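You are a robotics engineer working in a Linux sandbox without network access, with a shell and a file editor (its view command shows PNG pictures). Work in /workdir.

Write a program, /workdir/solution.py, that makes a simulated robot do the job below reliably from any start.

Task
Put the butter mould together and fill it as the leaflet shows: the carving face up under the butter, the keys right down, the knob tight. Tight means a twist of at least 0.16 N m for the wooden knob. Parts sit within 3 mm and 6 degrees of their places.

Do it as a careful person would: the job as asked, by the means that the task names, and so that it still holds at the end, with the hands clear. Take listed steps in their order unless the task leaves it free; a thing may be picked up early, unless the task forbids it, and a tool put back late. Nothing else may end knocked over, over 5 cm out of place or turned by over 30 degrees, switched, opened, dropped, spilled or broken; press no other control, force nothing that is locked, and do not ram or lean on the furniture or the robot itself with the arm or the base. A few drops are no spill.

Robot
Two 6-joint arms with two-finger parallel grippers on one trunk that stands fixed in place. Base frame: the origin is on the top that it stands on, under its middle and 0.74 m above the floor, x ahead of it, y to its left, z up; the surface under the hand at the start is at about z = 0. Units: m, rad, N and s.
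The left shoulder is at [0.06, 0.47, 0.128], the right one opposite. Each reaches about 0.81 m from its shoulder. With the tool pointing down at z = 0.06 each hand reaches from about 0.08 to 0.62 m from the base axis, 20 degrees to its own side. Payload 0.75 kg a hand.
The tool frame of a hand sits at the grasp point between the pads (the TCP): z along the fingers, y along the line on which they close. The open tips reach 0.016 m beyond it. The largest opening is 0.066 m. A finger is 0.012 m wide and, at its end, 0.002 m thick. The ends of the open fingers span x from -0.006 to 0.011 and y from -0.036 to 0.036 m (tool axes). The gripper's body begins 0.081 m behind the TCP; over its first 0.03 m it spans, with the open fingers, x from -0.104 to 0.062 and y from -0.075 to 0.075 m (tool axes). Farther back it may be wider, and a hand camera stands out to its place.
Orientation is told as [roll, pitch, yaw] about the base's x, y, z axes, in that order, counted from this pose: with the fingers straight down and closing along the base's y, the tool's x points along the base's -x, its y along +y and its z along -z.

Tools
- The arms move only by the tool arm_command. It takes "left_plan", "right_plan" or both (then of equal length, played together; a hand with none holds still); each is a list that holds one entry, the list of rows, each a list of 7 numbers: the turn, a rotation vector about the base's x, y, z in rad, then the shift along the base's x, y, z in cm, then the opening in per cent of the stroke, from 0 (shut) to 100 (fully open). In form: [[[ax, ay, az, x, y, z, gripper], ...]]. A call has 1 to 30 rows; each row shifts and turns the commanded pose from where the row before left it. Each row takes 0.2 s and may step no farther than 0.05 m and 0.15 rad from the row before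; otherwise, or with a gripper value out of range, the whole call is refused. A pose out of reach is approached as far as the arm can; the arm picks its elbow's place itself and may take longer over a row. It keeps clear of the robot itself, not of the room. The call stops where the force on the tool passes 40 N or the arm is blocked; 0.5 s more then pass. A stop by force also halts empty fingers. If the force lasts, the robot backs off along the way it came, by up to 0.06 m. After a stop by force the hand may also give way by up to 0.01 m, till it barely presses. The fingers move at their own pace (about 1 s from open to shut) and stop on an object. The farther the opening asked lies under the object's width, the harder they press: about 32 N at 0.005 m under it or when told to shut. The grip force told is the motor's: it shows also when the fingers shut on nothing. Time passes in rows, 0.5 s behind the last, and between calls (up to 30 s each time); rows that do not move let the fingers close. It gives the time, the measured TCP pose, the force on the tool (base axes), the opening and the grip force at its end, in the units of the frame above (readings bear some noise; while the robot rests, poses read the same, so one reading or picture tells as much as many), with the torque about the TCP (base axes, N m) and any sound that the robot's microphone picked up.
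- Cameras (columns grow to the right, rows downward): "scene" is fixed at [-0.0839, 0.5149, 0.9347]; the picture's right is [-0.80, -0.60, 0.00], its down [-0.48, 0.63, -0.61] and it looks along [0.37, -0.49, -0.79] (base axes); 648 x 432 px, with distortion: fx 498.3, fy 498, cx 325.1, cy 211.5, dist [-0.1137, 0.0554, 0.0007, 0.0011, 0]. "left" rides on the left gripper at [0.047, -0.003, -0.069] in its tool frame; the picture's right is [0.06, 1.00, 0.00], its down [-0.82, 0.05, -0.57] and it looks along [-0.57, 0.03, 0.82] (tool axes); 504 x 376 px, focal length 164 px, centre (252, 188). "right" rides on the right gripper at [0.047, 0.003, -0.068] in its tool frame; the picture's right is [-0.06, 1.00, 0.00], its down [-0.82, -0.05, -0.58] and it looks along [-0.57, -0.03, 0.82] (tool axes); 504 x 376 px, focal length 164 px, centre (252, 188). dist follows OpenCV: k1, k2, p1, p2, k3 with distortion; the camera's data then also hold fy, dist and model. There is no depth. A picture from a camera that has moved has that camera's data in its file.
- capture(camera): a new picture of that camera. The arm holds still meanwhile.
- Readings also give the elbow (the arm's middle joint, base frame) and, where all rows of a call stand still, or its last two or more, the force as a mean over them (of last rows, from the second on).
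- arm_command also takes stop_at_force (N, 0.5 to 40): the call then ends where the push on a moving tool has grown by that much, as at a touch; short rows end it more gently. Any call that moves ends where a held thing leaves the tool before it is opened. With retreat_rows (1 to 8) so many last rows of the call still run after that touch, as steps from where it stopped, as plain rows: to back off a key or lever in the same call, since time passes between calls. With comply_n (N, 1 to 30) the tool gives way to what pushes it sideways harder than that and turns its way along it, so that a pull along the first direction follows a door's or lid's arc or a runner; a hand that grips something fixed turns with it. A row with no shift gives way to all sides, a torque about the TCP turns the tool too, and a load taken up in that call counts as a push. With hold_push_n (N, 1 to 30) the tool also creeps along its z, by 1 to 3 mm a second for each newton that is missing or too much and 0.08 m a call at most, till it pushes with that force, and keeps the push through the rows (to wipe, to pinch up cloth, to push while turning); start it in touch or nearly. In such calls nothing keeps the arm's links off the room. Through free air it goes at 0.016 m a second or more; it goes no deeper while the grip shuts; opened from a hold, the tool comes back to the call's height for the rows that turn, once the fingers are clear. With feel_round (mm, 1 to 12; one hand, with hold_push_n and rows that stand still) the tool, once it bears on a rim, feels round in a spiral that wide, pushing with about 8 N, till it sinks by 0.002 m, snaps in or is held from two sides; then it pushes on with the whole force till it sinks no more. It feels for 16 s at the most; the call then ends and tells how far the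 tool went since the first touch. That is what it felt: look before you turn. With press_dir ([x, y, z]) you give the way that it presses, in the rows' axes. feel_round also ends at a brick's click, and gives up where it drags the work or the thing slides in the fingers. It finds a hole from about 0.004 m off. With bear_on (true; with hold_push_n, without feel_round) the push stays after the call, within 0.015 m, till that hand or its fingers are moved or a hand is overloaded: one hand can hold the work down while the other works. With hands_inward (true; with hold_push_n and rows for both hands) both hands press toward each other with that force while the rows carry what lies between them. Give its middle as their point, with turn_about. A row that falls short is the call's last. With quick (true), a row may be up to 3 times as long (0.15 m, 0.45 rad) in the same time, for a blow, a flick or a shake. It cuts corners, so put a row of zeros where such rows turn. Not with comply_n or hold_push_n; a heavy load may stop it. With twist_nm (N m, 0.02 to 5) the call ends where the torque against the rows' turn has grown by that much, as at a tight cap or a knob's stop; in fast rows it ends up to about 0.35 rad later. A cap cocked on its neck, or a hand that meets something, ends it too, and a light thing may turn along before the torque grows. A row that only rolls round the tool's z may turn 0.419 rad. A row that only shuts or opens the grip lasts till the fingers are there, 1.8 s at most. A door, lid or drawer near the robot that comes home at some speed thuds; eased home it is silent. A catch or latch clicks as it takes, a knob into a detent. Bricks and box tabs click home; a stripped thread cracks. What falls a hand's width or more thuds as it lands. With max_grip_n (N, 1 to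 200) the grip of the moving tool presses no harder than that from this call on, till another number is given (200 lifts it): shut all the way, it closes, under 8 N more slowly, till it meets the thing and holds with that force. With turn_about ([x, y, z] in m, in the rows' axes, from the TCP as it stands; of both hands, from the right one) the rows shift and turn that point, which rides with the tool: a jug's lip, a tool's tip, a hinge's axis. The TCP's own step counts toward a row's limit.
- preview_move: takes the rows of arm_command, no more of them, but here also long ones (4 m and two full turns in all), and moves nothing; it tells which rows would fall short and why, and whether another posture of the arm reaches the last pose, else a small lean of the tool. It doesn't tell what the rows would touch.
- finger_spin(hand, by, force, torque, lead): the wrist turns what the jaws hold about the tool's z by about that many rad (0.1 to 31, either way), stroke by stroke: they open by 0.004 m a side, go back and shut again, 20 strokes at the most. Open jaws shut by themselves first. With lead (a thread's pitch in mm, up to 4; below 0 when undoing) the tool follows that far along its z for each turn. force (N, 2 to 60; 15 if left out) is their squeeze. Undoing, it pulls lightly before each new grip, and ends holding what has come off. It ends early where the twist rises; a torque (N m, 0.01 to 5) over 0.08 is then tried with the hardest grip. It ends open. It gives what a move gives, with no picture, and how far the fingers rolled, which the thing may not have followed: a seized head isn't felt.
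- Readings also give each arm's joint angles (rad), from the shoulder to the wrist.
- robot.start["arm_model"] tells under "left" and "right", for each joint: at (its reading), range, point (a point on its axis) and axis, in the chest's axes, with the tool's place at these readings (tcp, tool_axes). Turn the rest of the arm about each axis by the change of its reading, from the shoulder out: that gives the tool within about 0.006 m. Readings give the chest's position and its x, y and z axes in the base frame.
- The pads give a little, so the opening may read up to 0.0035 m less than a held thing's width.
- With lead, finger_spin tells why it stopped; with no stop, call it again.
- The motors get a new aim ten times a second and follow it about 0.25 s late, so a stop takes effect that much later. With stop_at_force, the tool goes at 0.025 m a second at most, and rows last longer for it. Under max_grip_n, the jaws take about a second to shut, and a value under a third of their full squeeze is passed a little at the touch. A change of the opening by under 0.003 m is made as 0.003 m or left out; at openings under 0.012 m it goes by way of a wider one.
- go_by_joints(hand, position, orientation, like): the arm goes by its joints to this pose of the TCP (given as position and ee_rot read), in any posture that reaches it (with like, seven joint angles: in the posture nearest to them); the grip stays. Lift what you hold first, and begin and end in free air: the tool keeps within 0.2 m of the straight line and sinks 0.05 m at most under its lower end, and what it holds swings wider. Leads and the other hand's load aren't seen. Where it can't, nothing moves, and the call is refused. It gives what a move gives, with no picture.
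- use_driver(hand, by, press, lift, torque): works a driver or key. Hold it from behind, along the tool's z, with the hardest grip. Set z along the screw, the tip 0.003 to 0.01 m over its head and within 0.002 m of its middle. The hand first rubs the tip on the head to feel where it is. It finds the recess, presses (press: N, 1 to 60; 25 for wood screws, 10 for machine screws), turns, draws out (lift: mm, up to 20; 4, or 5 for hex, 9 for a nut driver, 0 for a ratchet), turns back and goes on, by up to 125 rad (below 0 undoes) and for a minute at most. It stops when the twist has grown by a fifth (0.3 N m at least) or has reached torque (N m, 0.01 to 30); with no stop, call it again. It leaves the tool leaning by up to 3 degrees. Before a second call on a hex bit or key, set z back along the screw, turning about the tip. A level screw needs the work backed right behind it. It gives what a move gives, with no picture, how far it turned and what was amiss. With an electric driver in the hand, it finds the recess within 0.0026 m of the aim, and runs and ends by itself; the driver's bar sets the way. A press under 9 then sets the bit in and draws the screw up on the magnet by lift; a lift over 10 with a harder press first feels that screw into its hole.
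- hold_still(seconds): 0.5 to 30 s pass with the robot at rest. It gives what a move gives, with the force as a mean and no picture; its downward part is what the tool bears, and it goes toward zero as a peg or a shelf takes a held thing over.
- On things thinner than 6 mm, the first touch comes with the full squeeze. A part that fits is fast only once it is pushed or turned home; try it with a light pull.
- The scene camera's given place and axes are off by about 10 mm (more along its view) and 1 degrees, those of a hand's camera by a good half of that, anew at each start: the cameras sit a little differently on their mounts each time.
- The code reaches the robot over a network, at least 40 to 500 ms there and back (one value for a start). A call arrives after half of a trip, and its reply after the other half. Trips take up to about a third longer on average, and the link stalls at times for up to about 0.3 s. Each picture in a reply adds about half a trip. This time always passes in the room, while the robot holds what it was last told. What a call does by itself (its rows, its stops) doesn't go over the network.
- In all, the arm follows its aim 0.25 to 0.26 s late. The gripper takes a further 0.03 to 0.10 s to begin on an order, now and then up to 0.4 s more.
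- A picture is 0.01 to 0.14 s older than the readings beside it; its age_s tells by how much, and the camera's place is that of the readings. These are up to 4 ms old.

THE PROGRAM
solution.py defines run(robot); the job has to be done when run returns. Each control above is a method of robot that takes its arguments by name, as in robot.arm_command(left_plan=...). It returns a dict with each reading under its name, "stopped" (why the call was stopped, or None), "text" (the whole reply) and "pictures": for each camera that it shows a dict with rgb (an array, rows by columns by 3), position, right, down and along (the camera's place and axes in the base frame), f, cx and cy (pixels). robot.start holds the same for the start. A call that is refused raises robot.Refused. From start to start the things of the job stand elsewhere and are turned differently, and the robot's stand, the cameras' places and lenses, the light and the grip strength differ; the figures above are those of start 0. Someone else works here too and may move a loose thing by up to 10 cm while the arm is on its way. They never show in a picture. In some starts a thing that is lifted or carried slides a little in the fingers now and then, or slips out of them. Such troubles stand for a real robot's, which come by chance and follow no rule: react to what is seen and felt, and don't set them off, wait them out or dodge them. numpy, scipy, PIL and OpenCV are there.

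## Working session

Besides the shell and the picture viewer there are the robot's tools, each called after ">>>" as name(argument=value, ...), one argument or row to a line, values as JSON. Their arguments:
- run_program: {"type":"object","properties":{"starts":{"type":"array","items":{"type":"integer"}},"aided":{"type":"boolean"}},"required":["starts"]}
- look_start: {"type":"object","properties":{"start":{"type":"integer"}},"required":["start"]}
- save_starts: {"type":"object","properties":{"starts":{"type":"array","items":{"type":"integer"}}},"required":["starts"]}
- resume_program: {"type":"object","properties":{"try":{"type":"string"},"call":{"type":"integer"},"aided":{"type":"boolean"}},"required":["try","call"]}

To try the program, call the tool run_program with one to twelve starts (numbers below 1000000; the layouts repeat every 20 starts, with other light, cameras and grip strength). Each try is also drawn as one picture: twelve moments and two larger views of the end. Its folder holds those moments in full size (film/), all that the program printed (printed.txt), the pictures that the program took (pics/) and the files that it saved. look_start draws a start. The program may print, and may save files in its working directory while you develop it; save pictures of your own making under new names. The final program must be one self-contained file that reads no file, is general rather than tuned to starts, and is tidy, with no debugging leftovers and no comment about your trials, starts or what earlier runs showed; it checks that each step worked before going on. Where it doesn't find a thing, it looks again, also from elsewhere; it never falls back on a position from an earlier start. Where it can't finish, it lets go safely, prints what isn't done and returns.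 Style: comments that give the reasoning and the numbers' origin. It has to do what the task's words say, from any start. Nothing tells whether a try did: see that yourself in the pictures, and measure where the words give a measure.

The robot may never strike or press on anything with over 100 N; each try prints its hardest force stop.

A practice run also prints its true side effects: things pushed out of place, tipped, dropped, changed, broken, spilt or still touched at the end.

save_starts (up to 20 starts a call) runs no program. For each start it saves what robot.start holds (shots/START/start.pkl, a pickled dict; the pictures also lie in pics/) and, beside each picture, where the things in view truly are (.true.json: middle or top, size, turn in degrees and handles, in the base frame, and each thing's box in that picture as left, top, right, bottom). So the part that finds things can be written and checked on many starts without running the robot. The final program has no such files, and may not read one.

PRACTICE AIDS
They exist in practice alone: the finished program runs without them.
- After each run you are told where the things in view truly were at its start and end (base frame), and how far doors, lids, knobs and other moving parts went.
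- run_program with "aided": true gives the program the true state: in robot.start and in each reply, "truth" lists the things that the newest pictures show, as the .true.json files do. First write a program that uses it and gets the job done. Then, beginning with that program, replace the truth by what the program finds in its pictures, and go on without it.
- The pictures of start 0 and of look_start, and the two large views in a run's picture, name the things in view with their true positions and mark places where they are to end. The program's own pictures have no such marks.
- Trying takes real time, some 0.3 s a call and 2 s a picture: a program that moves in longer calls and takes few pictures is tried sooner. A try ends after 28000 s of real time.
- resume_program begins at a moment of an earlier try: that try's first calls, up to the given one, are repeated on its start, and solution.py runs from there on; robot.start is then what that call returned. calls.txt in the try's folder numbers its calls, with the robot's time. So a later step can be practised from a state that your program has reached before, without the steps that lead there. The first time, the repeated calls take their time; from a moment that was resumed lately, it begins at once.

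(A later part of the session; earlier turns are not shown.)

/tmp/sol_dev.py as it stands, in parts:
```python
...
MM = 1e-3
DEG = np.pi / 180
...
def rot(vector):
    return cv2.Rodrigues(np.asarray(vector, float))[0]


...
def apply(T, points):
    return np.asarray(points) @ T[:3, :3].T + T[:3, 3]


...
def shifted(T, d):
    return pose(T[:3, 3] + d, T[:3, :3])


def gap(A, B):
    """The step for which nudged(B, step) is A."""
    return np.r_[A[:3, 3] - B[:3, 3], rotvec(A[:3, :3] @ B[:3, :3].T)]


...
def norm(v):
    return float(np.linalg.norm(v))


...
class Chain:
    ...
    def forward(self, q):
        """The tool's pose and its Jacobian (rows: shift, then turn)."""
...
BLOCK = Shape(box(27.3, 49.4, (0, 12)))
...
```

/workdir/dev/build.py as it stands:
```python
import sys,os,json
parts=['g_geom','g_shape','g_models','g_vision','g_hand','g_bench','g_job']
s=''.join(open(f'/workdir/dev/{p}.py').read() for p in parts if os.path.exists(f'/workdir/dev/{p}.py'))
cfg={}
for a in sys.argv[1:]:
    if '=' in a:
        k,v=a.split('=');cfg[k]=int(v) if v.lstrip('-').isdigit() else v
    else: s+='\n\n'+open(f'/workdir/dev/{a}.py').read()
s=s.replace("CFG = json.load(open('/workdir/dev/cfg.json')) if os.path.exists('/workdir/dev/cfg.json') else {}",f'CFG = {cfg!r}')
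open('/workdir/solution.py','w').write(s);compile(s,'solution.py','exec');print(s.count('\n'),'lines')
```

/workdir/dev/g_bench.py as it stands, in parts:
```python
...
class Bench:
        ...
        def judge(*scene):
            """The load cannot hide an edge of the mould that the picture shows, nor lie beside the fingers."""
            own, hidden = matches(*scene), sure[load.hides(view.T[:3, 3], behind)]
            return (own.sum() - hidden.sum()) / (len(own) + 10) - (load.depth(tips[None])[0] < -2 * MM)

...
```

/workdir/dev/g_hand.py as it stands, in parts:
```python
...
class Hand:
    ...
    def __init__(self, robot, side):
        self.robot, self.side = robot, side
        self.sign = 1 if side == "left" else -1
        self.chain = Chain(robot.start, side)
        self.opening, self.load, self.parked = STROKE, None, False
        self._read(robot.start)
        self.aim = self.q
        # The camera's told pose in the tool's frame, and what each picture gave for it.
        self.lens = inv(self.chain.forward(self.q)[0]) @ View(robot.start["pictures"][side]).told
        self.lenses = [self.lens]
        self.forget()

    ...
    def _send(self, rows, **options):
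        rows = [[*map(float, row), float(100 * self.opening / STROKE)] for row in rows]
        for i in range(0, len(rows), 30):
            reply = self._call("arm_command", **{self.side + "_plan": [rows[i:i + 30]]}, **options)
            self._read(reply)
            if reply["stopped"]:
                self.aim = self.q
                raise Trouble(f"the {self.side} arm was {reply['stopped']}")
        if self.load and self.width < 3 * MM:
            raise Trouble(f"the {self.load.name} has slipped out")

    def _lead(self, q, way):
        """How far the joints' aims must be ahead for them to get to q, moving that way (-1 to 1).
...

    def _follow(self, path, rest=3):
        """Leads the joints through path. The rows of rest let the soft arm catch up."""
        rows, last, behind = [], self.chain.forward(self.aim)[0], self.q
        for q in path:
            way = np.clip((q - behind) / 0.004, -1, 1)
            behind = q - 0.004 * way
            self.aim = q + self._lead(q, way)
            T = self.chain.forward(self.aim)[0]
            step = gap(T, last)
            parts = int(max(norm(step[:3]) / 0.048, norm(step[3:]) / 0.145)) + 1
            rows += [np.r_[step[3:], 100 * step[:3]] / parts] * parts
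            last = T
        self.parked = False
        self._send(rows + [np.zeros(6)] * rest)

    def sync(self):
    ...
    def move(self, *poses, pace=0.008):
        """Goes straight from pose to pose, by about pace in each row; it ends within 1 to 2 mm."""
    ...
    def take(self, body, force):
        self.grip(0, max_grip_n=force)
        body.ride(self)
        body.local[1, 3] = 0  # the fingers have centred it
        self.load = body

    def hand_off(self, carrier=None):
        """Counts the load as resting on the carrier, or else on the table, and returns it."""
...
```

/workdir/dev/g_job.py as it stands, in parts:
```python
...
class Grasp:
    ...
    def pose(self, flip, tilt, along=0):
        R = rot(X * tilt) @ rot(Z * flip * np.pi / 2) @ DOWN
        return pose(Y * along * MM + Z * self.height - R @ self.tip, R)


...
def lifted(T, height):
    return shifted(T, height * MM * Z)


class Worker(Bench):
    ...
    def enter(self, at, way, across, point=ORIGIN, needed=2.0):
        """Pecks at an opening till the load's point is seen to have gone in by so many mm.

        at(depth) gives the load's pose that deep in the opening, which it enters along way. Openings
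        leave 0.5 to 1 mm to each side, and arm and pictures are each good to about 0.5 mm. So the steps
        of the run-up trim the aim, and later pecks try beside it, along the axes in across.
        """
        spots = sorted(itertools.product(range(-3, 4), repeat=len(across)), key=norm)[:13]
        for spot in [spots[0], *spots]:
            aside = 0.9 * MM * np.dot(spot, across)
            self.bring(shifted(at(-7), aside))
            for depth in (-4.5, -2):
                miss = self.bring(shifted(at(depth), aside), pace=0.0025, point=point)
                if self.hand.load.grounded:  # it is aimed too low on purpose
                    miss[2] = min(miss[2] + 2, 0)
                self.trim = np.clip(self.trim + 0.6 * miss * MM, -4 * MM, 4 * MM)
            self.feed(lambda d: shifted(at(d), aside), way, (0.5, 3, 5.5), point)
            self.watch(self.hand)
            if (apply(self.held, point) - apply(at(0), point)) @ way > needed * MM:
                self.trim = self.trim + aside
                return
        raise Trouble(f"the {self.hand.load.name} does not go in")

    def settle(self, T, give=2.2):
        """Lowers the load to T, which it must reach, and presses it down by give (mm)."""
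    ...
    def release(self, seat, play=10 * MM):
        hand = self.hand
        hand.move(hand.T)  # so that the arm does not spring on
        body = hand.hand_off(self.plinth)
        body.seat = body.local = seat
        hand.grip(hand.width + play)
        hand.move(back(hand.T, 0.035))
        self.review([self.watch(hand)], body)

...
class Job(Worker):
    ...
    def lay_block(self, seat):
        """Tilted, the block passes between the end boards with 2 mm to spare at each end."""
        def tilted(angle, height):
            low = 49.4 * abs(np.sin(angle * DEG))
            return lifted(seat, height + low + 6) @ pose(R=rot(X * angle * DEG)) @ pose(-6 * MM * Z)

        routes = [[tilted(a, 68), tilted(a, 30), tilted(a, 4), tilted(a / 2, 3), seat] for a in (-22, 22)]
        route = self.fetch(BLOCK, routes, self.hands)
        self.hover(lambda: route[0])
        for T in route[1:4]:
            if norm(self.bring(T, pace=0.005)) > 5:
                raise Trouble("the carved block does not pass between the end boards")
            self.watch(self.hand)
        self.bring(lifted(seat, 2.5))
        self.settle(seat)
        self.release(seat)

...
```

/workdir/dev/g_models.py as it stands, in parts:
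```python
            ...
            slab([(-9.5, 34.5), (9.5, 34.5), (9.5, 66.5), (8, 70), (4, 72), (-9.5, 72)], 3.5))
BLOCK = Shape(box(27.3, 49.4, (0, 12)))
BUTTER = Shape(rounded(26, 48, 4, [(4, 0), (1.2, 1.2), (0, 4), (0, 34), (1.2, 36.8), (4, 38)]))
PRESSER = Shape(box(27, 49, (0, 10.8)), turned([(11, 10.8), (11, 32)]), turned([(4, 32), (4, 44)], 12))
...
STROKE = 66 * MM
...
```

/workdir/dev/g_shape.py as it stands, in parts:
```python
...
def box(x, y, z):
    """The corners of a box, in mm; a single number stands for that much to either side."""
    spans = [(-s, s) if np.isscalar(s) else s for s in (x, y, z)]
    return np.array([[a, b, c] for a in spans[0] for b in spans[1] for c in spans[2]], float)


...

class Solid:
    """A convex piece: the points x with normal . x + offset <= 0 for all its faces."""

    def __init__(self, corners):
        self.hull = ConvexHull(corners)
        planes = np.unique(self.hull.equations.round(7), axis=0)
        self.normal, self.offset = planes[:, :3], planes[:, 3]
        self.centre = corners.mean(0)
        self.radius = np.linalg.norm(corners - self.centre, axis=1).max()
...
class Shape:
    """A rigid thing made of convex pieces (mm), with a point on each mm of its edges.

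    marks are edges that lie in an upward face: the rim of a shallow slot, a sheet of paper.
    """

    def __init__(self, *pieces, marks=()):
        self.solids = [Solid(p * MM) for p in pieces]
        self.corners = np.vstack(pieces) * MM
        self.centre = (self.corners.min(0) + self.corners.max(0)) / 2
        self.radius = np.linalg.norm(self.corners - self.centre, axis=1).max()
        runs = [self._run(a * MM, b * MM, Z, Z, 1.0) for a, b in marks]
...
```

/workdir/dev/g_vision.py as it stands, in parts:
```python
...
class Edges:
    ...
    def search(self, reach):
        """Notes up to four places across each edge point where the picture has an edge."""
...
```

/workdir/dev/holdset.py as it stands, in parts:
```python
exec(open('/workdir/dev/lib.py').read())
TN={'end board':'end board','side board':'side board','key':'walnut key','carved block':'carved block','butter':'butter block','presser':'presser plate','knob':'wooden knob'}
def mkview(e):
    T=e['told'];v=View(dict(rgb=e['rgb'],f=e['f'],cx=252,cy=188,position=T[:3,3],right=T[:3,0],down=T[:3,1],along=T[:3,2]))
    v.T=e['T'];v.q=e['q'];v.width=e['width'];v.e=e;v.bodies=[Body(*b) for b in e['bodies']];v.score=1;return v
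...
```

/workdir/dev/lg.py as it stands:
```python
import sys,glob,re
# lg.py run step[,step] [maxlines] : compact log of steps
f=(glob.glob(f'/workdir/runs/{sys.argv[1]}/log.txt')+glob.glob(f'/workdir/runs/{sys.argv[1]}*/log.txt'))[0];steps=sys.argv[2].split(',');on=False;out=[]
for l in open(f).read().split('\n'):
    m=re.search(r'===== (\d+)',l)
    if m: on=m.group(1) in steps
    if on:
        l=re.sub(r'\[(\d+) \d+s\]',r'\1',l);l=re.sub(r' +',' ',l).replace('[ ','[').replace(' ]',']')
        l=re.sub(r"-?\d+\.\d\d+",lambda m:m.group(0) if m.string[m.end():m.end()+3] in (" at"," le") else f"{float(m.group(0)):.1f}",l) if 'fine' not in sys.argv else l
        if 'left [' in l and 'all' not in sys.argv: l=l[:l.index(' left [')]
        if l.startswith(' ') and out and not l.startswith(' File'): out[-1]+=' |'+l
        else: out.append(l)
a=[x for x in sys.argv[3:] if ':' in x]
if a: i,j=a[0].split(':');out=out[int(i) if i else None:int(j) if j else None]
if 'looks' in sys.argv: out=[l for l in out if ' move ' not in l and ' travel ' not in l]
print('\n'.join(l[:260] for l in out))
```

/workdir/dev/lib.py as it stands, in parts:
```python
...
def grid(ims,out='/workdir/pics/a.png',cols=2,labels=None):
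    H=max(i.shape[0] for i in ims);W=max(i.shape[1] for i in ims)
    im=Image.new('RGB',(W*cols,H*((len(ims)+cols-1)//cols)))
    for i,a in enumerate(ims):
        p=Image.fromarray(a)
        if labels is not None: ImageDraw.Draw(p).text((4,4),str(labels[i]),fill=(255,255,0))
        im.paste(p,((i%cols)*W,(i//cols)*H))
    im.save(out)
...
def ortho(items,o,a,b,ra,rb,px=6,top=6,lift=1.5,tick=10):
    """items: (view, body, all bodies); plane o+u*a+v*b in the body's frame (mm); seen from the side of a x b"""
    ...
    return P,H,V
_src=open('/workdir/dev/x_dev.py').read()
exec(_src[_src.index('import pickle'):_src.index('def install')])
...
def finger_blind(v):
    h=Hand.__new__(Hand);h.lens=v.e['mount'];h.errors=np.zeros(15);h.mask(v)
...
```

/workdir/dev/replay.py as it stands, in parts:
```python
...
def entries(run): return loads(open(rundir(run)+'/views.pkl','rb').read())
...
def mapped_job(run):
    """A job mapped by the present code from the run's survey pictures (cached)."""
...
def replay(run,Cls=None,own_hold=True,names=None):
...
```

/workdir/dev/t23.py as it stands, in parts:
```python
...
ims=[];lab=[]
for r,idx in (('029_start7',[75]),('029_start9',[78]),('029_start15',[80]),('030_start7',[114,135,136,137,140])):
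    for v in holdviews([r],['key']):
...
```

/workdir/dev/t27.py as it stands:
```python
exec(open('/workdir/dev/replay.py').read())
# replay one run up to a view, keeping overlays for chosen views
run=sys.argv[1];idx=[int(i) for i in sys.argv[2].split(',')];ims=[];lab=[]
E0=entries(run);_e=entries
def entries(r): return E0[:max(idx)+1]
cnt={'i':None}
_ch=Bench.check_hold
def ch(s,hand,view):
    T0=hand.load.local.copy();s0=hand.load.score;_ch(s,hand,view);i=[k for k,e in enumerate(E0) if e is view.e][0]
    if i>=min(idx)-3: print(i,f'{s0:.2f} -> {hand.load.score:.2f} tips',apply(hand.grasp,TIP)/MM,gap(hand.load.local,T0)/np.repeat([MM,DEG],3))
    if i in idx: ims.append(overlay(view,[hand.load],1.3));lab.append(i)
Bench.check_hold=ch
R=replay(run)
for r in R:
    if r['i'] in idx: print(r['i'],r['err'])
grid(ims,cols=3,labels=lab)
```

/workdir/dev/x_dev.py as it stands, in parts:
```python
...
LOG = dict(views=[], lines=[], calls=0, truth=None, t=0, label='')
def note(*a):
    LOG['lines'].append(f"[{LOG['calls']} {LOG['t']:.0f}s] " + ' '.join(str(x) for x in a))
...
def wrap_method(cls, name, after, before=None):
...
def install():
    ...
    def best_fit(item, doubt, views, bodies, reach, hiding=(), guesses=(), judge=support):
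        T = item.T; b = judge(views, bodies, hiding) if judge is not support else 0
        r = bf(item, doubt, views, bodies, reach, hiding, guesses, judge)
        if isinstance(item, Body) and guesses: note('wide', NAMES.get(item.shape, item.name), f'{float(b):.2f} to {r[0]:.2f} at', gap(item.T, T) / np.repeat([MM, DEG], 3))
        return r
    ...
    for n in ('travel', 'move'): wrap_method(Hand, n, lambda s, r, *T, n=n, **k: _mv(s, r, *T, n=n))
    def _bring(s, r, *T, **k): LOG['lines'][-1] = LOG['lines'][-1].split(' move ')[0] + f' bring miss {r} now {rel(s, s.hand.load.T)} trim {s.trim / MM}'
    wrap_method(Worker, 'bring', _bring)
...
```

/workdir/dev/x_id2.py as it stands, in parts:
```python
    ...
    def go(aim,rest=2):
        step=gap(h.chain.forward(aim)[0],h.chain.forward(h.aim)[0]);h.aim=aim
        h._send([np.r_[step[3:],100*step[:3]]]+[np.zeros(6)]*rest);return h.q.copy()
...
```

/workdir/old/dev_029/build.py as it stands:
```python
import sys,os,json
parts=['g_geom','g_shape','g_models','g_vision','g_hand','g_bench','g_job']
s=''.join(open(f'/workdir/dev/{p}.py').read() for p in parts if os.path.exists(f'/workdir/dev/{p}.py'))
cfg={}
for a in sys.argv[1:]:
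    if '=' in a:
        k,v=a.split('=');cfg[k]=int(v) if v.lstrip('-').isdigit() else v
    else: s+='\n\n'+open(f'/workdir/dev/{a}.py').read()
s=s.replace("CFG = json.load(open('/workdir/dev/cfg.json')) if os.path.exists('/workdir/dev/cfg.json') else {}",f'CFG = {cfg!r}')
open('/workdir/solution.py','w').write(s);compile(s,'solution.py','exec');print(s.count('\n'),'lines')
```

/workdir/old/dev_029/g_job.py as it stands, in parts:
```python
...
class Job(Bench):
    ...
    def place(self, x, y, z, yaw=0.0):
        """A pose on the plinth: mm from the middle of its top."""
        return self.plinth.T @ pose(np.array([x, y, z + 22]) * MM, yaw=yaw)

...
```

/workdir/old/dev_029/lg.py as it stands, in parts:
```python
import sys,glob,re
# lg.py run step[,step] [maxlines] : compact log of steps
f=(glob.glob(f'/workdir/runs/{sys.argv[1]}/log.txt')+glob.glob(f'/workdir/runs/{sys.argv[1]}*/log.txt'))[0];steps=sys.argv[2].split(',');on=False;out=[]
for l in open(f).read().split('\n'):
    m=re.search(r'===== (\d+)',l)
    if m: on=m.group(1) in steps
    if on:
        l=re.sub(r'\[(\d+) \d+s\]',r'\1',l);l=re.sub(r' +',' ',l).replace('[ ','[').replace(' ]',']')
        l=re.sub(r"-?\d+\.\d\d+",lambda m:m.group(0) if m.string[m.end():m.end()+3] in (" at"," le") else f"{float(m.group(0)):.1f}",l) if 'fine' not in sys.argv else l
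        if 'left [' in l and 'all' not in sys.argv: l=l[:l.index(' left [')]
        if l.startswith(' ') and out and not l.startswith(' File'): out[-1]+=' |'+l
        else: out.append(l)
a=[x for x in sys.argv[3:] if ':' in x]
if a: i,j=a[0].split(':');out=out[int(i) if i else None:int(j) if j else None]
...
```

View /workdir/pics/a.png

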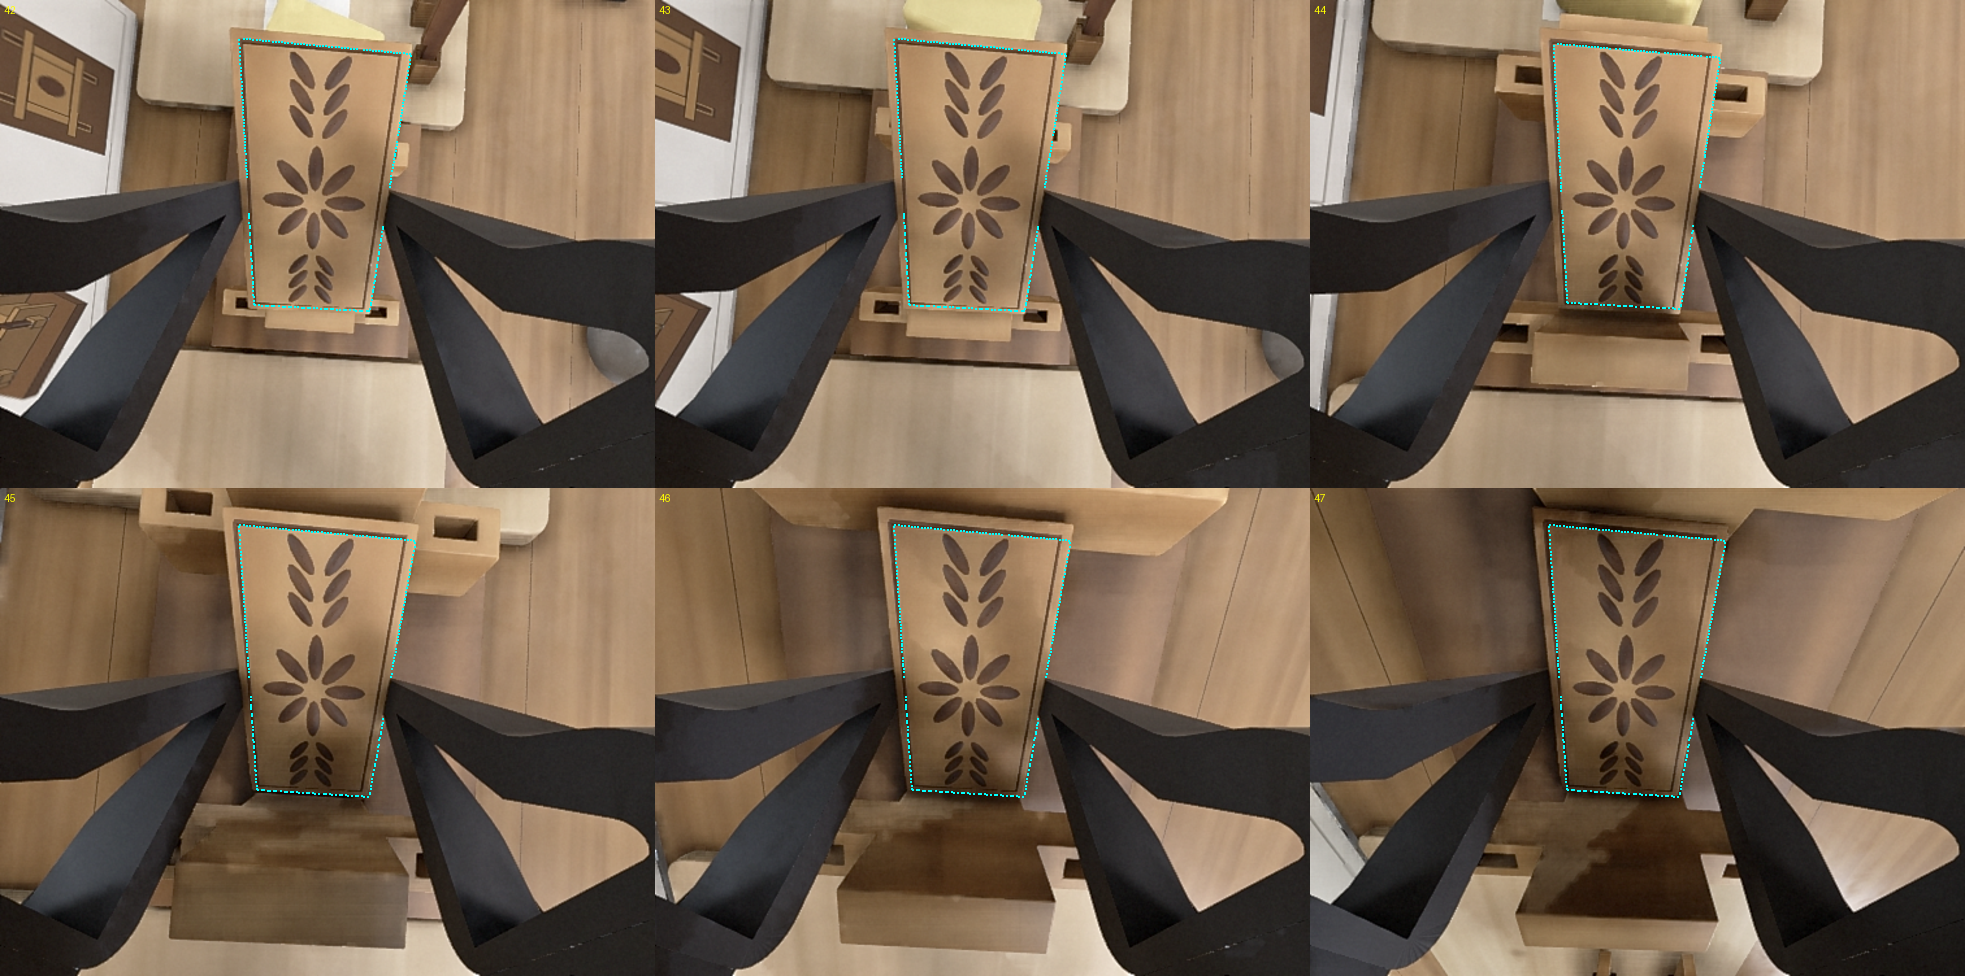

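```bash
cd /workdir && cat > dev/t28.py <<'E'
exec(open('/workdir/dev/replay.py').read())
ims=[];lab=[]
for run in ['030_start4','030_start7','029_start6','029_start8','029_start9','029_start10','029_start11','029_start15']:
    E=entries(run);k=[i for i,e in enumerate(E) if e['label']=='carved block']
    if not k: continue
    v=mkview(E[k[1]]);finger_blind(v);v.sharp=True;b=[b for b in v.bodies if b.shape is BLOCK][0]
    ims.append(ortho([(v,b,[b])],(0,0,12),(1,0,0),(0,1,0),(-32,32),(-54,54),px=7,tick=5 if 0 else 10));lab.append(run)
    a=ims[-1].mean(2)
    px=a[int(7*44):int(7*64)].mean(0);py=a[:,int(7*12):int(7*16)].mean(1)
    def edges(p,o):
        g=np.abs(np.gradient(cv2.GaussianBlur(p[None],(0,0),1)[0]));i=[j for j in range(1,len(g)-1) if g[j]>g[j-1] and g[j]>=g[j+1] and g[j]>2 and min(j,len(g)-j)<7*11]
        return (np.array(i)+.5)/7-o
    print(run,edges(px,32),edges(py,54))
grid(ims,cols=4,labels=lab)
E
python3 dev/t28.py
```

```text
030_start4 [-26.93 -24.64 -23.64  22.79  23.79  24.64  27.07] [-52.5  -50.21 -49.36 -48.5  -47.36 -46.64 -46.07 -45.36 -44.64  46.07  47.36  49.36  50.93]
030_start7 [-27.21 -26.36 -24.36 -23.5  -22.5   22.93  23.79  24.79  27.5   30.79] [-53.64 -52.5  -49.93 -49.5  -46.64 -45.64  46.07  46.93  49.36  49.93  51.36  52.93]
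029_start6 [-24.36 -23.36  23.64  24.79  27.5   28.79] [-52.5  -49.07 -46.79 -45.36  45.79  46.5   49.5   50.21]
029_start8 [-24.93 -23.64  23.36  24.64] [-48.93 -47.79 -45.79  45.64  46.5   49.36  51.5 ]
029_start9 [-28.36 -27.36 -24.5  -23.5  -22.5   22.79  23.79  24.79  27.36  28.36  30.79] [-53.64 -49.07 -48.07 -46.64 -45.79  45.36  46.07  46.79  47.5   49.36  49.93]
029_start10 [-27.36 -24.79 -23.79  23.5   24.5 ] [-52.5  -51.79 -49.5  -48.79 -46.79 -45.64  45.79  47.07]
029_start11 [-27.21 -25.64 -24.64 -23.64 -22.64  22.64  23.64  24.5   25.64  27.36] [-52.5  -51.93 -50.93 -49.79 -49.21 -47.36 -46.64 -45.5  -44.79  45.07  46.36  47.5   48.79  49.5   50.21]
029_start15 [-27.79 -27.07 -25.5  -24.64 -23.64 -22.79  22.93  23.79  24.79  25.64  26.5   27.5 ] [-51.64 -51.07 -50.21 -49.36 -48.64 -46.79 -45.93 -45.5  -44.93  44.36  46.21  47.5   48.79]
```

View /workdir/pics/a.png

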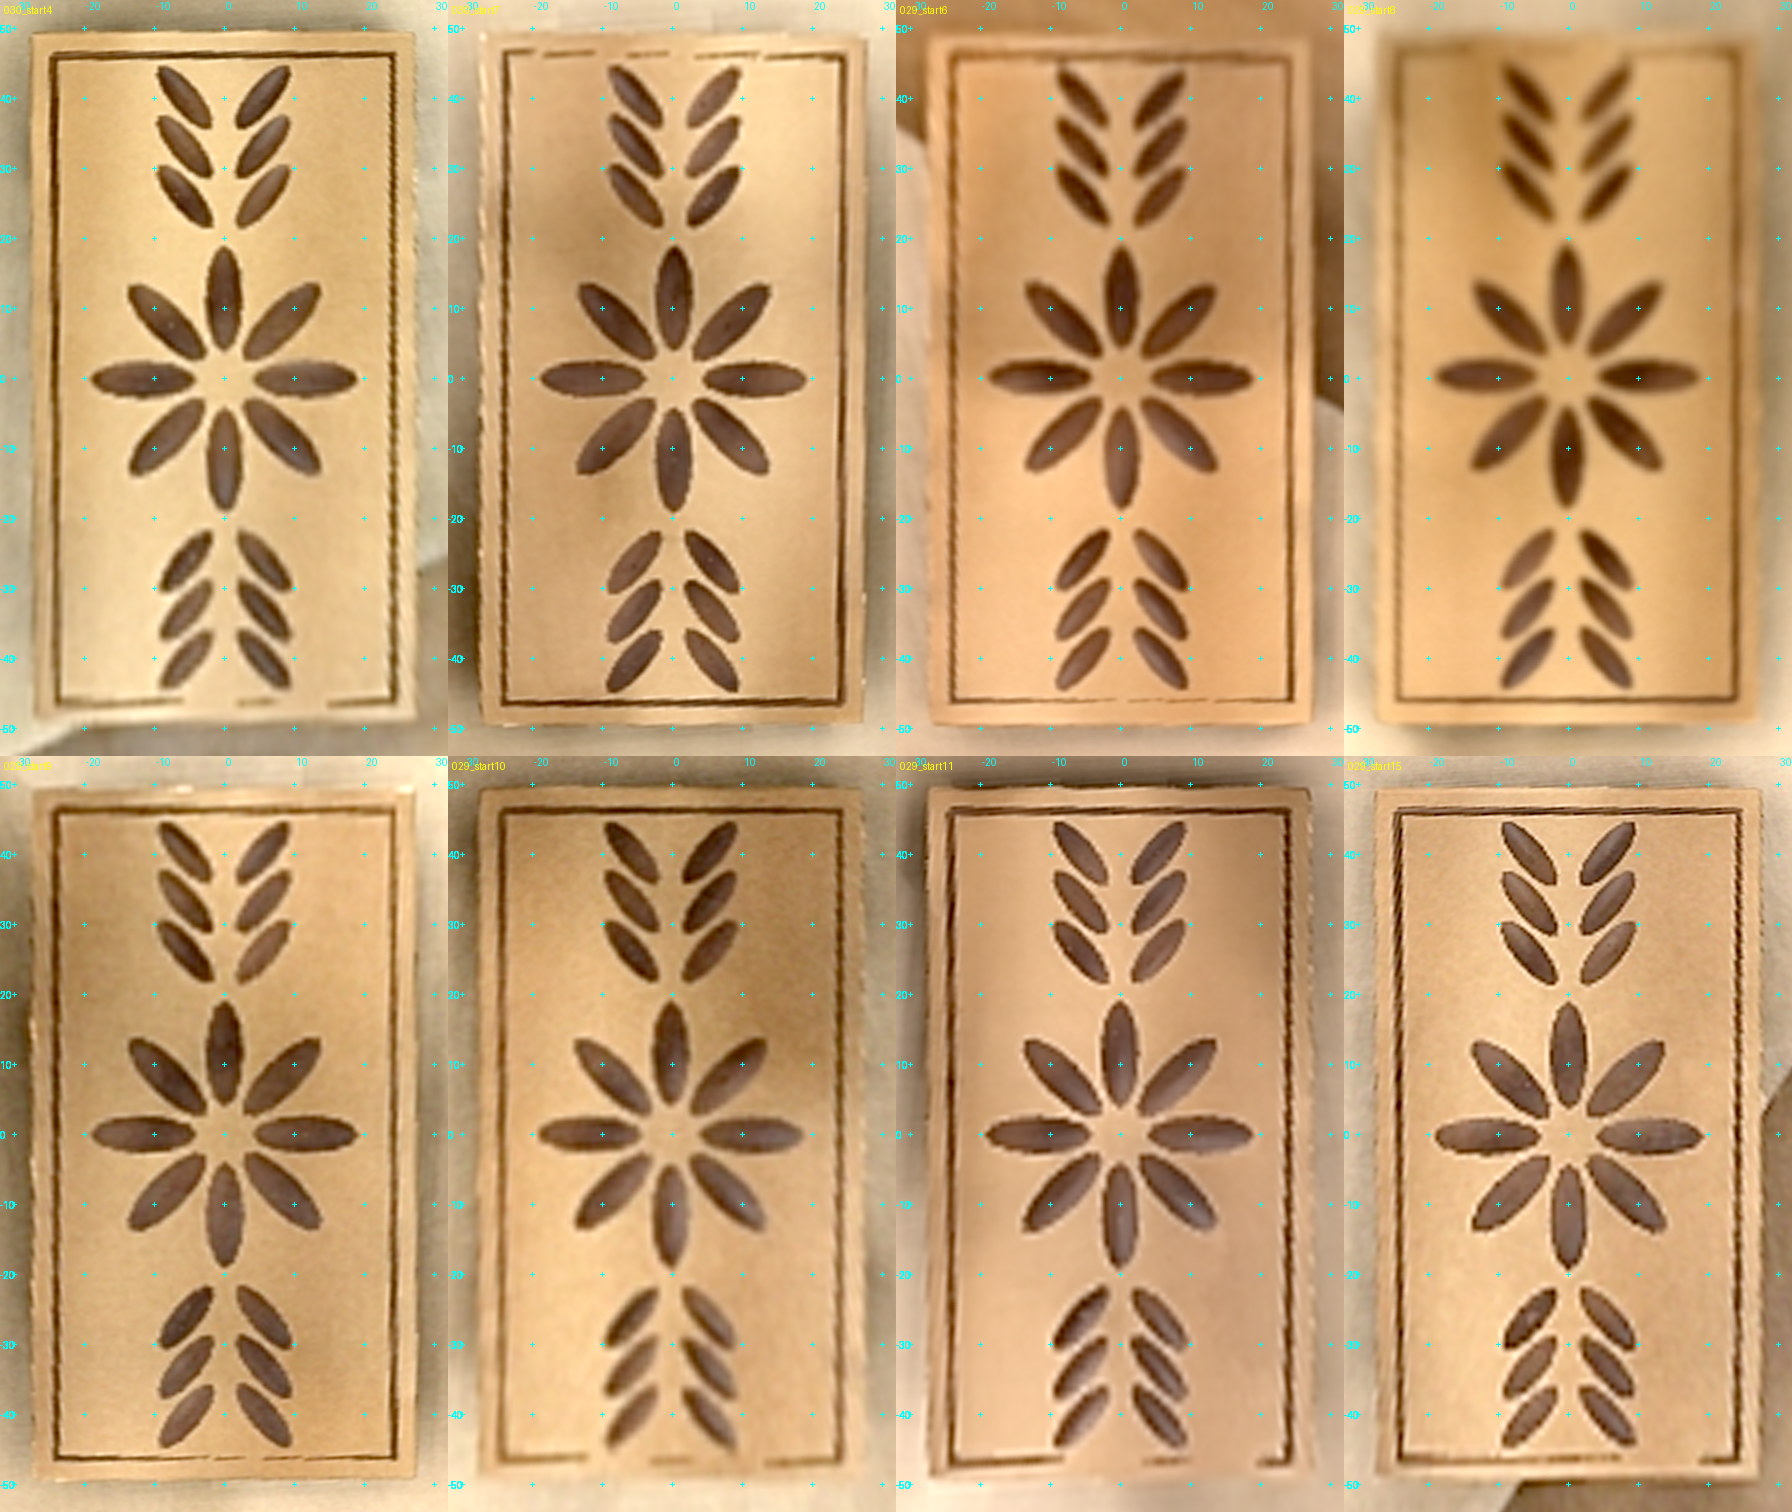

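```bash
cd /workdir && cat > dev/t29.py <<'E'
import cv2,numpy as np
from PIL import Image
a=np.array(Image.open('/workdir/pics/a.png')).astype(np.float32).mean(2);H,W=756,448;P=[];L=[]
for k in (0,1,4,6,7):
    t=a[(k//4)*H:(k//4+1)*H,(k%4)*W:(k%4+1)*W];bg=cv2.morphologyEx(t,cv2.MORPH_CLOSE,np.ones((45,45)));m=(t<0.74*bg).astype(np.uint8)
    m=cv2.morphologyEx(m,cv2.MORPH_OPEN,cv2.getStructuringElement(cv2.MORPH_ELLIPSE,(9,9)))
    for c in cv2.findContours(m,cv2.RETR_LIST,cv2.CHAIN_APPROX_NONE)[0]:
        if 1000<cv2.contourArea(c)<3500:
            (x,y),(b,l),ang=cv2.fitEllipse(c);x=(x+.5)/7-32;y=54-(y+.5)/7
            if abs(x)<15: (P if np.hypot(x,y)<15 else L).append([np.hypot(x,y),abs(x),abs(y),(l+1)/14,(b+1)/14,min(ang,180-ang)])
P=np.array(P);L=np.array(L);print(len(P),P.mean(0).round(2),P.std(0).round(2))
for y in (26,33,40): s=L[abs(L[:,2]-y)<3];print(len(s),s.mean(0).round(2),s.std(0).round(2))
E
python3 dev/t29.py
```

```text
40 [11.56  7.    7.03  7.52  2.72 44.99] [ 0.21  4.21  4.17  0.07  0.05 31.56]
20 [26.73  5.54 26.14  5.75  2.08 40.1 ] [0.22 0.17 0.22 0.1  0.04 0.64]
20 [33.64  5.53 33.18  5.77  2.08 40.11] [0.18 0.19 0.18 0.09 0.07 0.51]
20 [40.61  5.54 40.23  5.74  2.07 40.3 ] [0.15 0.18 0.16 0.1  0.08 0.63]
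```

```bash
cd /workdir && python3 dev/lg.py 030_start7 3 fine all 14:30 | cut -c1-250; sed -n 126,134p runs/030_start7/calls.txt | cut -c1-400; ls runs/030_start7
```

```text
119 bring miss [2.13 -0.37 -0.25] now [-2.13 -1.88 87.2] [-21.78 0.03 0.35] trim [0. 0. 0.]
120 true carved [0.333, -0.086, 0.115] 90.0 21;
120 look#43 0.79 left [-0.15 -0.22 0.29 -3.54 1.51 -0.58] | load 0.79 at [-1.94 -2.4 87.51] [-21.91 0.05 0.28] tips [0.12 -1.35 6.28] [-14.87 -0.43 0.07] | mould 0.83 at [0.54 -0.68 0.05] | now [-2.01 -2.21 87.51] [-21.92 0.03 0.35] | en [0.22 -0.21 
121 bring miss [0.58 0.16 -0.14] now [-0.58 -2.41 49.08] [-21.9 -0.17 0.28] trim [0. 0. 0.]
122 true carved [0.335, -0.087, 0.077] 90.0 21;
122 look#44 0.82 left [-0.22 -0.27 0.17 -3.36 0.61 -1.27] | load 0.79 at [-0.42 -3.35 49.37] [-21.87 -0.22 0.22] tips [0.12 -1.35 6.27] [-14.86 -0.43 0.06] | mould 0.85 at [0.73 -0.8 0.02] | now [-0.52 -3.24 49.37] [-21.89 -0.22 0.23] | en [-0.04 -0.
123 bring miss [0.58 0.22 -0.7] now [-0.58 -2.47 23.64] [-21.97 -0.25 0.51] trim [0. 0. 0.]
124 true carved [0.335, -0.087, 0.051] 90.0 27;
124 look#45 0.66 left [-0.28 0.3 0.54 0.79 4.49 2.37] | load 0.75 at [-0.64 -2.81 22.71] [-24.05 0.42 0.02] tips [0.85 -2.15 8.01] [-12.5 -1.06 0.67] | mould 0.75 at [0.49 -0.57 0.07] | now [-0.7 -3.12 22.38] [-24.16 0.43 0.] | en [0.58 -0.33 0.12 -0
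125 bring miss [1.52 -0.87 0.88] now [-1.52 -0.27 11.66] [-10.63 0.1 -0.] trim [0. 0. 0.]
126 true carved [0.335, -0.088, 0.042] 90.0 14;
126 look#46 0.64 left [-0.1 -0.06 0.11 -0.76 0.37 -1.36] | load 0.81 at [-1.03 -2.3 11.08] [-12.55 -0.74 0.33] tips [1.33 -2.17 9.2] [-10.64 -0.3 0.14] | mould 0.76 at [0.71 -1.13 0.1] | now [-1.18 -1.57 10.95] [-12.62 -0.83 0.27] | en [0.21 -0.76 0.
127 bring miss [-1.7 -1.64 -1.49] now [1.7 1.64 3.99] [0.3 -0.24 -0.09] trim [0. 0. 0.]
128 bring miss [-1.59 -1.67 0.1] now [1.59 1.67 0.79] [0.42 -0.18 -0.03] trim [0. 0. 0.]
129 bring miss [-1.86 -1.41 -1.98] now [1.86 1.41 -0.22] [0.31 -0.3 0.01] trim [0. 0. 0.]
130 true carved [0.339, -0.088, 0.031] 90.0 1;
126 249.8 s capture
127 252.1 s arm_command
128 253.5 s arm_command
129 254.9 s arm_command
130 254.9 s capture
131 256.9 s arm_command
132 258.1 s arm_command
133 260.0 s arm_command
134 260.1 s capture
calls.txt
checks.pkl
film
film.png
log.txt
pics
printed.txt
solution.py
views.pkl
```

```bash
cd /workdir && python3 - <<'E'
import glob,re
for f in sorted(glob.glob('runs/029*/log.txt')+glob.glob('runs/030*/log.txt')):
    L=[l for l in open(f).read().split('\n') if l.startswith('[')];lab='';o=[]
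    for i,l in enumerate(L[:-1]):
        if '=====' in l: lab=l.split()[4][:3]
        if ' move ' in l and ' grip ' in L[i+1] and 'grip 0' not in L[i+1] and ('look#' in L[i-1] or 'wide' in L[i-1]):
            m=re.search(r'move (.) off \[(.*?)\].*q2 (\S+)',l);v=[float(x) for x in m.group(2).split()];o.append(f'{lab}{m.group(1)}{m.group(3)[:3]}:{v[2]:.1f}')
    print(f[5:16],*o)
E
```

```text
029_start0/
029_start10
029_start11
029_start15
029_start2/
029_start3/
029_start4/
029_start5/
029_start6/
029_start7/
029_start8/
029_start9/
030_start4/ endl0.8:0.1 endl1.4:0.2 carl1.1:0.1 sidl1.5:-0.1 sidl1.5:0.1 sidl1.7:0.1 keyr1.0:0.1 keyr1.0:0.2 keyr1.1:-0.3 keyr1.4:-0.1 butr0.9:-0.1 prer0.9:2.1 knor1.2:0.2
030_start7/ endl0.8:0.0 endl1.2:-0.2 carl0.5:6.0 carl1.0:0.3 sidl1.1:-0.5 sidl1.3:-0.2 keyr1.0:0.2 keyr1.1:0.3 keyr1.3:0.1 keyr1.6:0.1 keyr2.0:0.2 butr1.4:-1.8 prer1.3:0.6
```

```bash
cd /workdir && python3 - <<'E'
import re
def sub(f,a,b):
    s=open(f).read();assert s.count(a)==1,(f,a,s.count(a));open(f,'w').write(s.replace(a,b))
sub('dev/g_shape.py','''class Solid:''','''def oval(x, y, z, long, wide, angle):
    """The sides of a level ellipse with these half axes; the long one is turned from x by angle (degrees)."""
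    t = np.arange(17) * np.pi / 8
    c = apply(pose((x, y, z), yaw=angle * DEG), np.c_[long * np.cos(t), wide * np.sin(t), 0 * t])
    return list(zip(c, c[1:]))


class Solid:''')
sub('dev/g_shape.py','marks are edges that lie in an upward face: the rim of a shallow slot, a sheet of paper.','marks are edges that lie in an upward face: the rim of a shallow slot, a carving, a sheet of paper.')
sub('dev/g_models.py','''BLOCK = Shape(box(27.3, 49.4, (0, 12)))
''','''# The carving is a flower between two sprays of leaves; the block matches well only with that face up.
_PETALS = [oval(11.55 * np.cos(a * DEG), 11.55 * np.sin(a * DEG), 12, 7.5, 2.7, a) for a in range(0, 360, 45)]
_LEAVES = [oval(s * 5.55, e * y, 12, 5.75, 2.1, s * e * 50)
           for s in (-1, 1) for e in (-1, 1) for y in (26.15, 33.2, 40.2)]
BLOCK = Shape(box(27.3, 49.4, (0, 12)), marks=[side for cut in _PETALS + _LEAVES for side in cut])
''')
sub('dev/g_hand.py','''        self.opening, self.load, self.parked = STROKE, None, False
''','''        self.opening, self.parked = STROKE, False
        self.load, self.span = None, 0.0  # what it holds, and the width at which it took that
''')
sub('dev/g_hand.py','''        if self.load and self.width < 3 * MM:''','''        if self.load and self.width < self.span - 4 * MM:''')
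sub('dev/g_hand.py','''        self.load = body

''','''        self.load, self.span = body, self.width

''')
sub('dev/g_hand.py','''    def _follow(self, path, rest=3):
        """Leads the joints through path. The rows of rest let the soft arm catch up."""
        rows, last, behind = [], self.chain.forward(self.aim)[0], self.q
        for q in path:
            way = np.clip((q - behind) / 0.004, -1, 1)
            behind = q - 0.004 * way
            self.aim = q + self._lead(q, way)
            T = self.chain.forward(self.aim)[0]
            step = gap(T, last)
            parts = int(max(norm(step[:3]) / 0.048, norm(step[3:]) / 0.145)) + 1
            rows += [np.r_[step[3:], 100 * step[:3]] / parts] * parts
            last = T
        self.parked = False
        self._send(rows + [np.zeros(6)] * rest)
''','''    def _steer(self, aims, rest):
        """Gives the joints one aim after another. The rows of rest let the soft arm catch up."""
        rows = []
        for aim in aims:
            step = gap(self.chain.forward(aim)[0], self.chain.forward(self.aim)[0])
            parts = int(max(norm(step[:3]) / 0.048, norm(step[3:]) / 0.145)) + 1
            rows += [np.r_[step[3:], 100 * step[:3]] / parts] * parts
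            self.aim = aim
        self.parked = False
        self._send(rows + [np.zeros(6)] * rest)

    def _follow(self, path, rest=3):
        aims, behind = [], self.q
        for q in path:
            way = np.clip((q - behind) / 0.004, -1, 1)
            behind = q - 0.004 * way
            aims.append(q + self._lead(q, way))
        self._steer(aims, rest)

    def relax(self):
        """Takes the push off, slowly, so that the arm does not spring on when it lets go."""
        self._steer(np.linspace(self.aim, self.q + self._lead(self.q, 0), 6)[1:], 0)
''')
s=open('dev/g_job.py').read()
s=s.replace("hand.move(hand.T)  # so that the arm does not spring on","hand.relax()").replace("hand.move(hand.T)","hand.relax()")
open('dev/g_job.py','w').write(s)
sub('dev/g_job.py','''                self.trim = self.trim + aside
                return
''','''                self.trim = self.trim + aside
                return
            # Straight back first: moving aside while it touches would make it pivot.
            self.hand.move(shifted(self.hand.T, self.plinth.T[:3, :3] @ way * -6 * MM), pace=0.004)
''')
sub('dev/x_dev.py',"""        T = item.T; b = judge(views, bodies, hiding) if judge is not support else 0
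""","""        if getattr(judge, '__name__', '') == 'judge' and len(guesses) < 8: return bf(item, doubt, views, bodies, reach, hiding, guesses, judge)
        T = item.T; b = judge(views, bodies, hiding) if judge is not support else 0
""")
sub('dev/x_dev.py',"""    def _bring(""","""    def _relax(s, r): note('relax', s.side[0], (s.T - LOG['T'])[:3, 3] / MM)
    wrap_method(Hand, 'relax', _relax, lambda s: LOG.update(T=s.T))
    def _bring(""")
E
rm /tmp/mapped_030*; export OMP_NUM_THREADS=1 OPENBLAS_NUM_THREADS=1; python3 dev/t27.py 030_start4 42,43,44,45,46,47 & python3 dev/t27.py 030_start7 42,43,44,45,46,47 > /tmp/b.txt; wait; cat /tmp/b.txt; python3 - <<'E'
exec(open('/workdir/dev/replay.py').read())
for r in ('030_start4','030_start7'): print([(b.name[:3],round(b.score,2)) for b in mapped_job(r).bodies])
E
```

```text
41 0.75 -> 0.88 tips [ 0.31 -0.21  3.47] [ 0.14  0.24 -0.03  0.16  0.12  0.  ]
42 0.88 -> 0.79 tips [ 0.31 -0.19  3.49] [ 0.  0.  0. -0. -0. -0.]
43 0.79 -> 0.82 tips [ 0.31 -0.18  3.56] [ 0.  0.  0.  0. -0. -0.]
44 0.82 -> 0.82 tips [ 0.31 -0.18  3.54] [ 0.  0.  0.  0. -0.  0.]
45 0.82 -> 0.76 tips [ 0.31 -0.18  3.53] [ 0.  0.  0. -0.  0.  0.]
46 0.76 -> 0.84 tips [ 0.3  -0.18  3.51] [ 0. -0.  0. -0. -0. -0.]
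47 0.84 -> 0.81 tips [ 0.24 -0.07  3.67] [-0.1   0.08  0.17 -0.26  0.15 -0.01]
42 [-0.62  0.81  1.16  0.07]
43 [-0.48 -0.52  1.03 -0.23]
44 [-0.48 -0.32  0.16 -0.  ]
45 [-0.36  0.56  0.01 -0.05]
46 [-0.02 -0.63  0.26  0.07]
47 [ 0.1  -0.    0.38  0.15]
41 0.75 -> 0.89 tips [-0.44 -1.21  3.6 ] [ 0.21 -0.54 -0.25 -0.14 -0.45 -0.09]
42 0.89 -> 0.80 tips [-0.41 -1.22  6.11] [-0.72 -0.02  2.29  0.62 -0.26 -0.17]
43 0.80 -> 0.80 tips [-0.39 -1.21  6.12] [-0. -0.  0.  0.  0.  0.]
44 0.80 -> 0.84 tips [-0.39 -1.2   6.13] [-0.  0.  0. -0. -0.  0.]
45 0.84 -> 0.86 tips [-0.38 -0.96  5.86] [0.88 0.   0.04 0.01 5.98 0.  ]
46 0.86 -> 0.85 tips [-0.39 -0.96  5.87] [-0.  0.  0.  0.  0. -0.]
47 0.85 -> 0.83 tips [-0.4  -0.97  5.92] [ 0. -0.  0. -0.  0. -0.]
42 [-0.63 -1.18  0.91 -0.51]
43 [-0.02 -0.21  0.09  0.56]
44 [-0.54 -0.29 -0.04  0.52]
45 [-0.27 -0.67  0.95  0.53]
46 [-0.17  0.39  0.09 -0.07]
47 [-0.59  0.68  0.14 -0.01]
[('pli', 0.83), ('tra', 0.88), ('tra', 0.84), ('sid', 0.8), ('sid', 0.83), ('key', 0.76), ('key', 0.75), ('key', 0.74), ('key', 0.8), ('end', 0.81), ('end', 0.79), ('car', 0.8), ('but', 0.83), ('pre', 0.82), ('kno', 0.83)]
[('pli', 0.83), ('tra', 0.88), ('tra', 0.84), ('sid', 0.79), ('sid', 0.83), ('key', 0.72), ('key', 0.76), ('key', 0.76), ('key', 0.79), ('end', 0.83), ('end', 0.82), ('car', 0.81), ('but', 0.85), ('pre', 0.82), ('kno', 0.89)]
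```

```bash
cd /workdir && python3 - <<'E'
def sub(f,a,b):
    s=open(f).read();assert s.count(a)==1,(f,a,s.count(a));open(f,'w').write(s.replace(a,b))
sub('dev/g_job.py','''        """Tilted, the block passes between the end boards with 2 mm to spare at each end."""
        def tilted(angle, height):
            low = 49.4 * abs(np.sin(angle * DEG))
            return lifted(seat, height + low + 6) @ pose(R=rot(X * angle * DEG)) @ pose(-6 * MM * Z)

        routes = [[tilted(a, 68), tilted(a, 30), tilted(a, 4), tilted(a / 2, 3), seat] for a in (-22, 22)]
''','''        """Tilted, the block has 4 mm to spare between the end boards; most goes to the end that passes a rim."""
        def tilted(angle, height, toward_low_end=0):
            middle = place(0, -np.sign(angle) * toward_low_end, height + 49.4 * abs(np.sin(angle * DEG)) + 6)
            return middle @ pose(R=rot(X * angle * DEG)) @ pose(-6 * MM * Z)

        routes = [[tilted(a, 68, -3), tilted(a, 31, 1), tilted(a, 4, 0.7), tilted(a / 2, 3), seat] for a in (-22, 22)]
''')
E
python3 dev/build.py x_dev
```

```text
1848 lines
```

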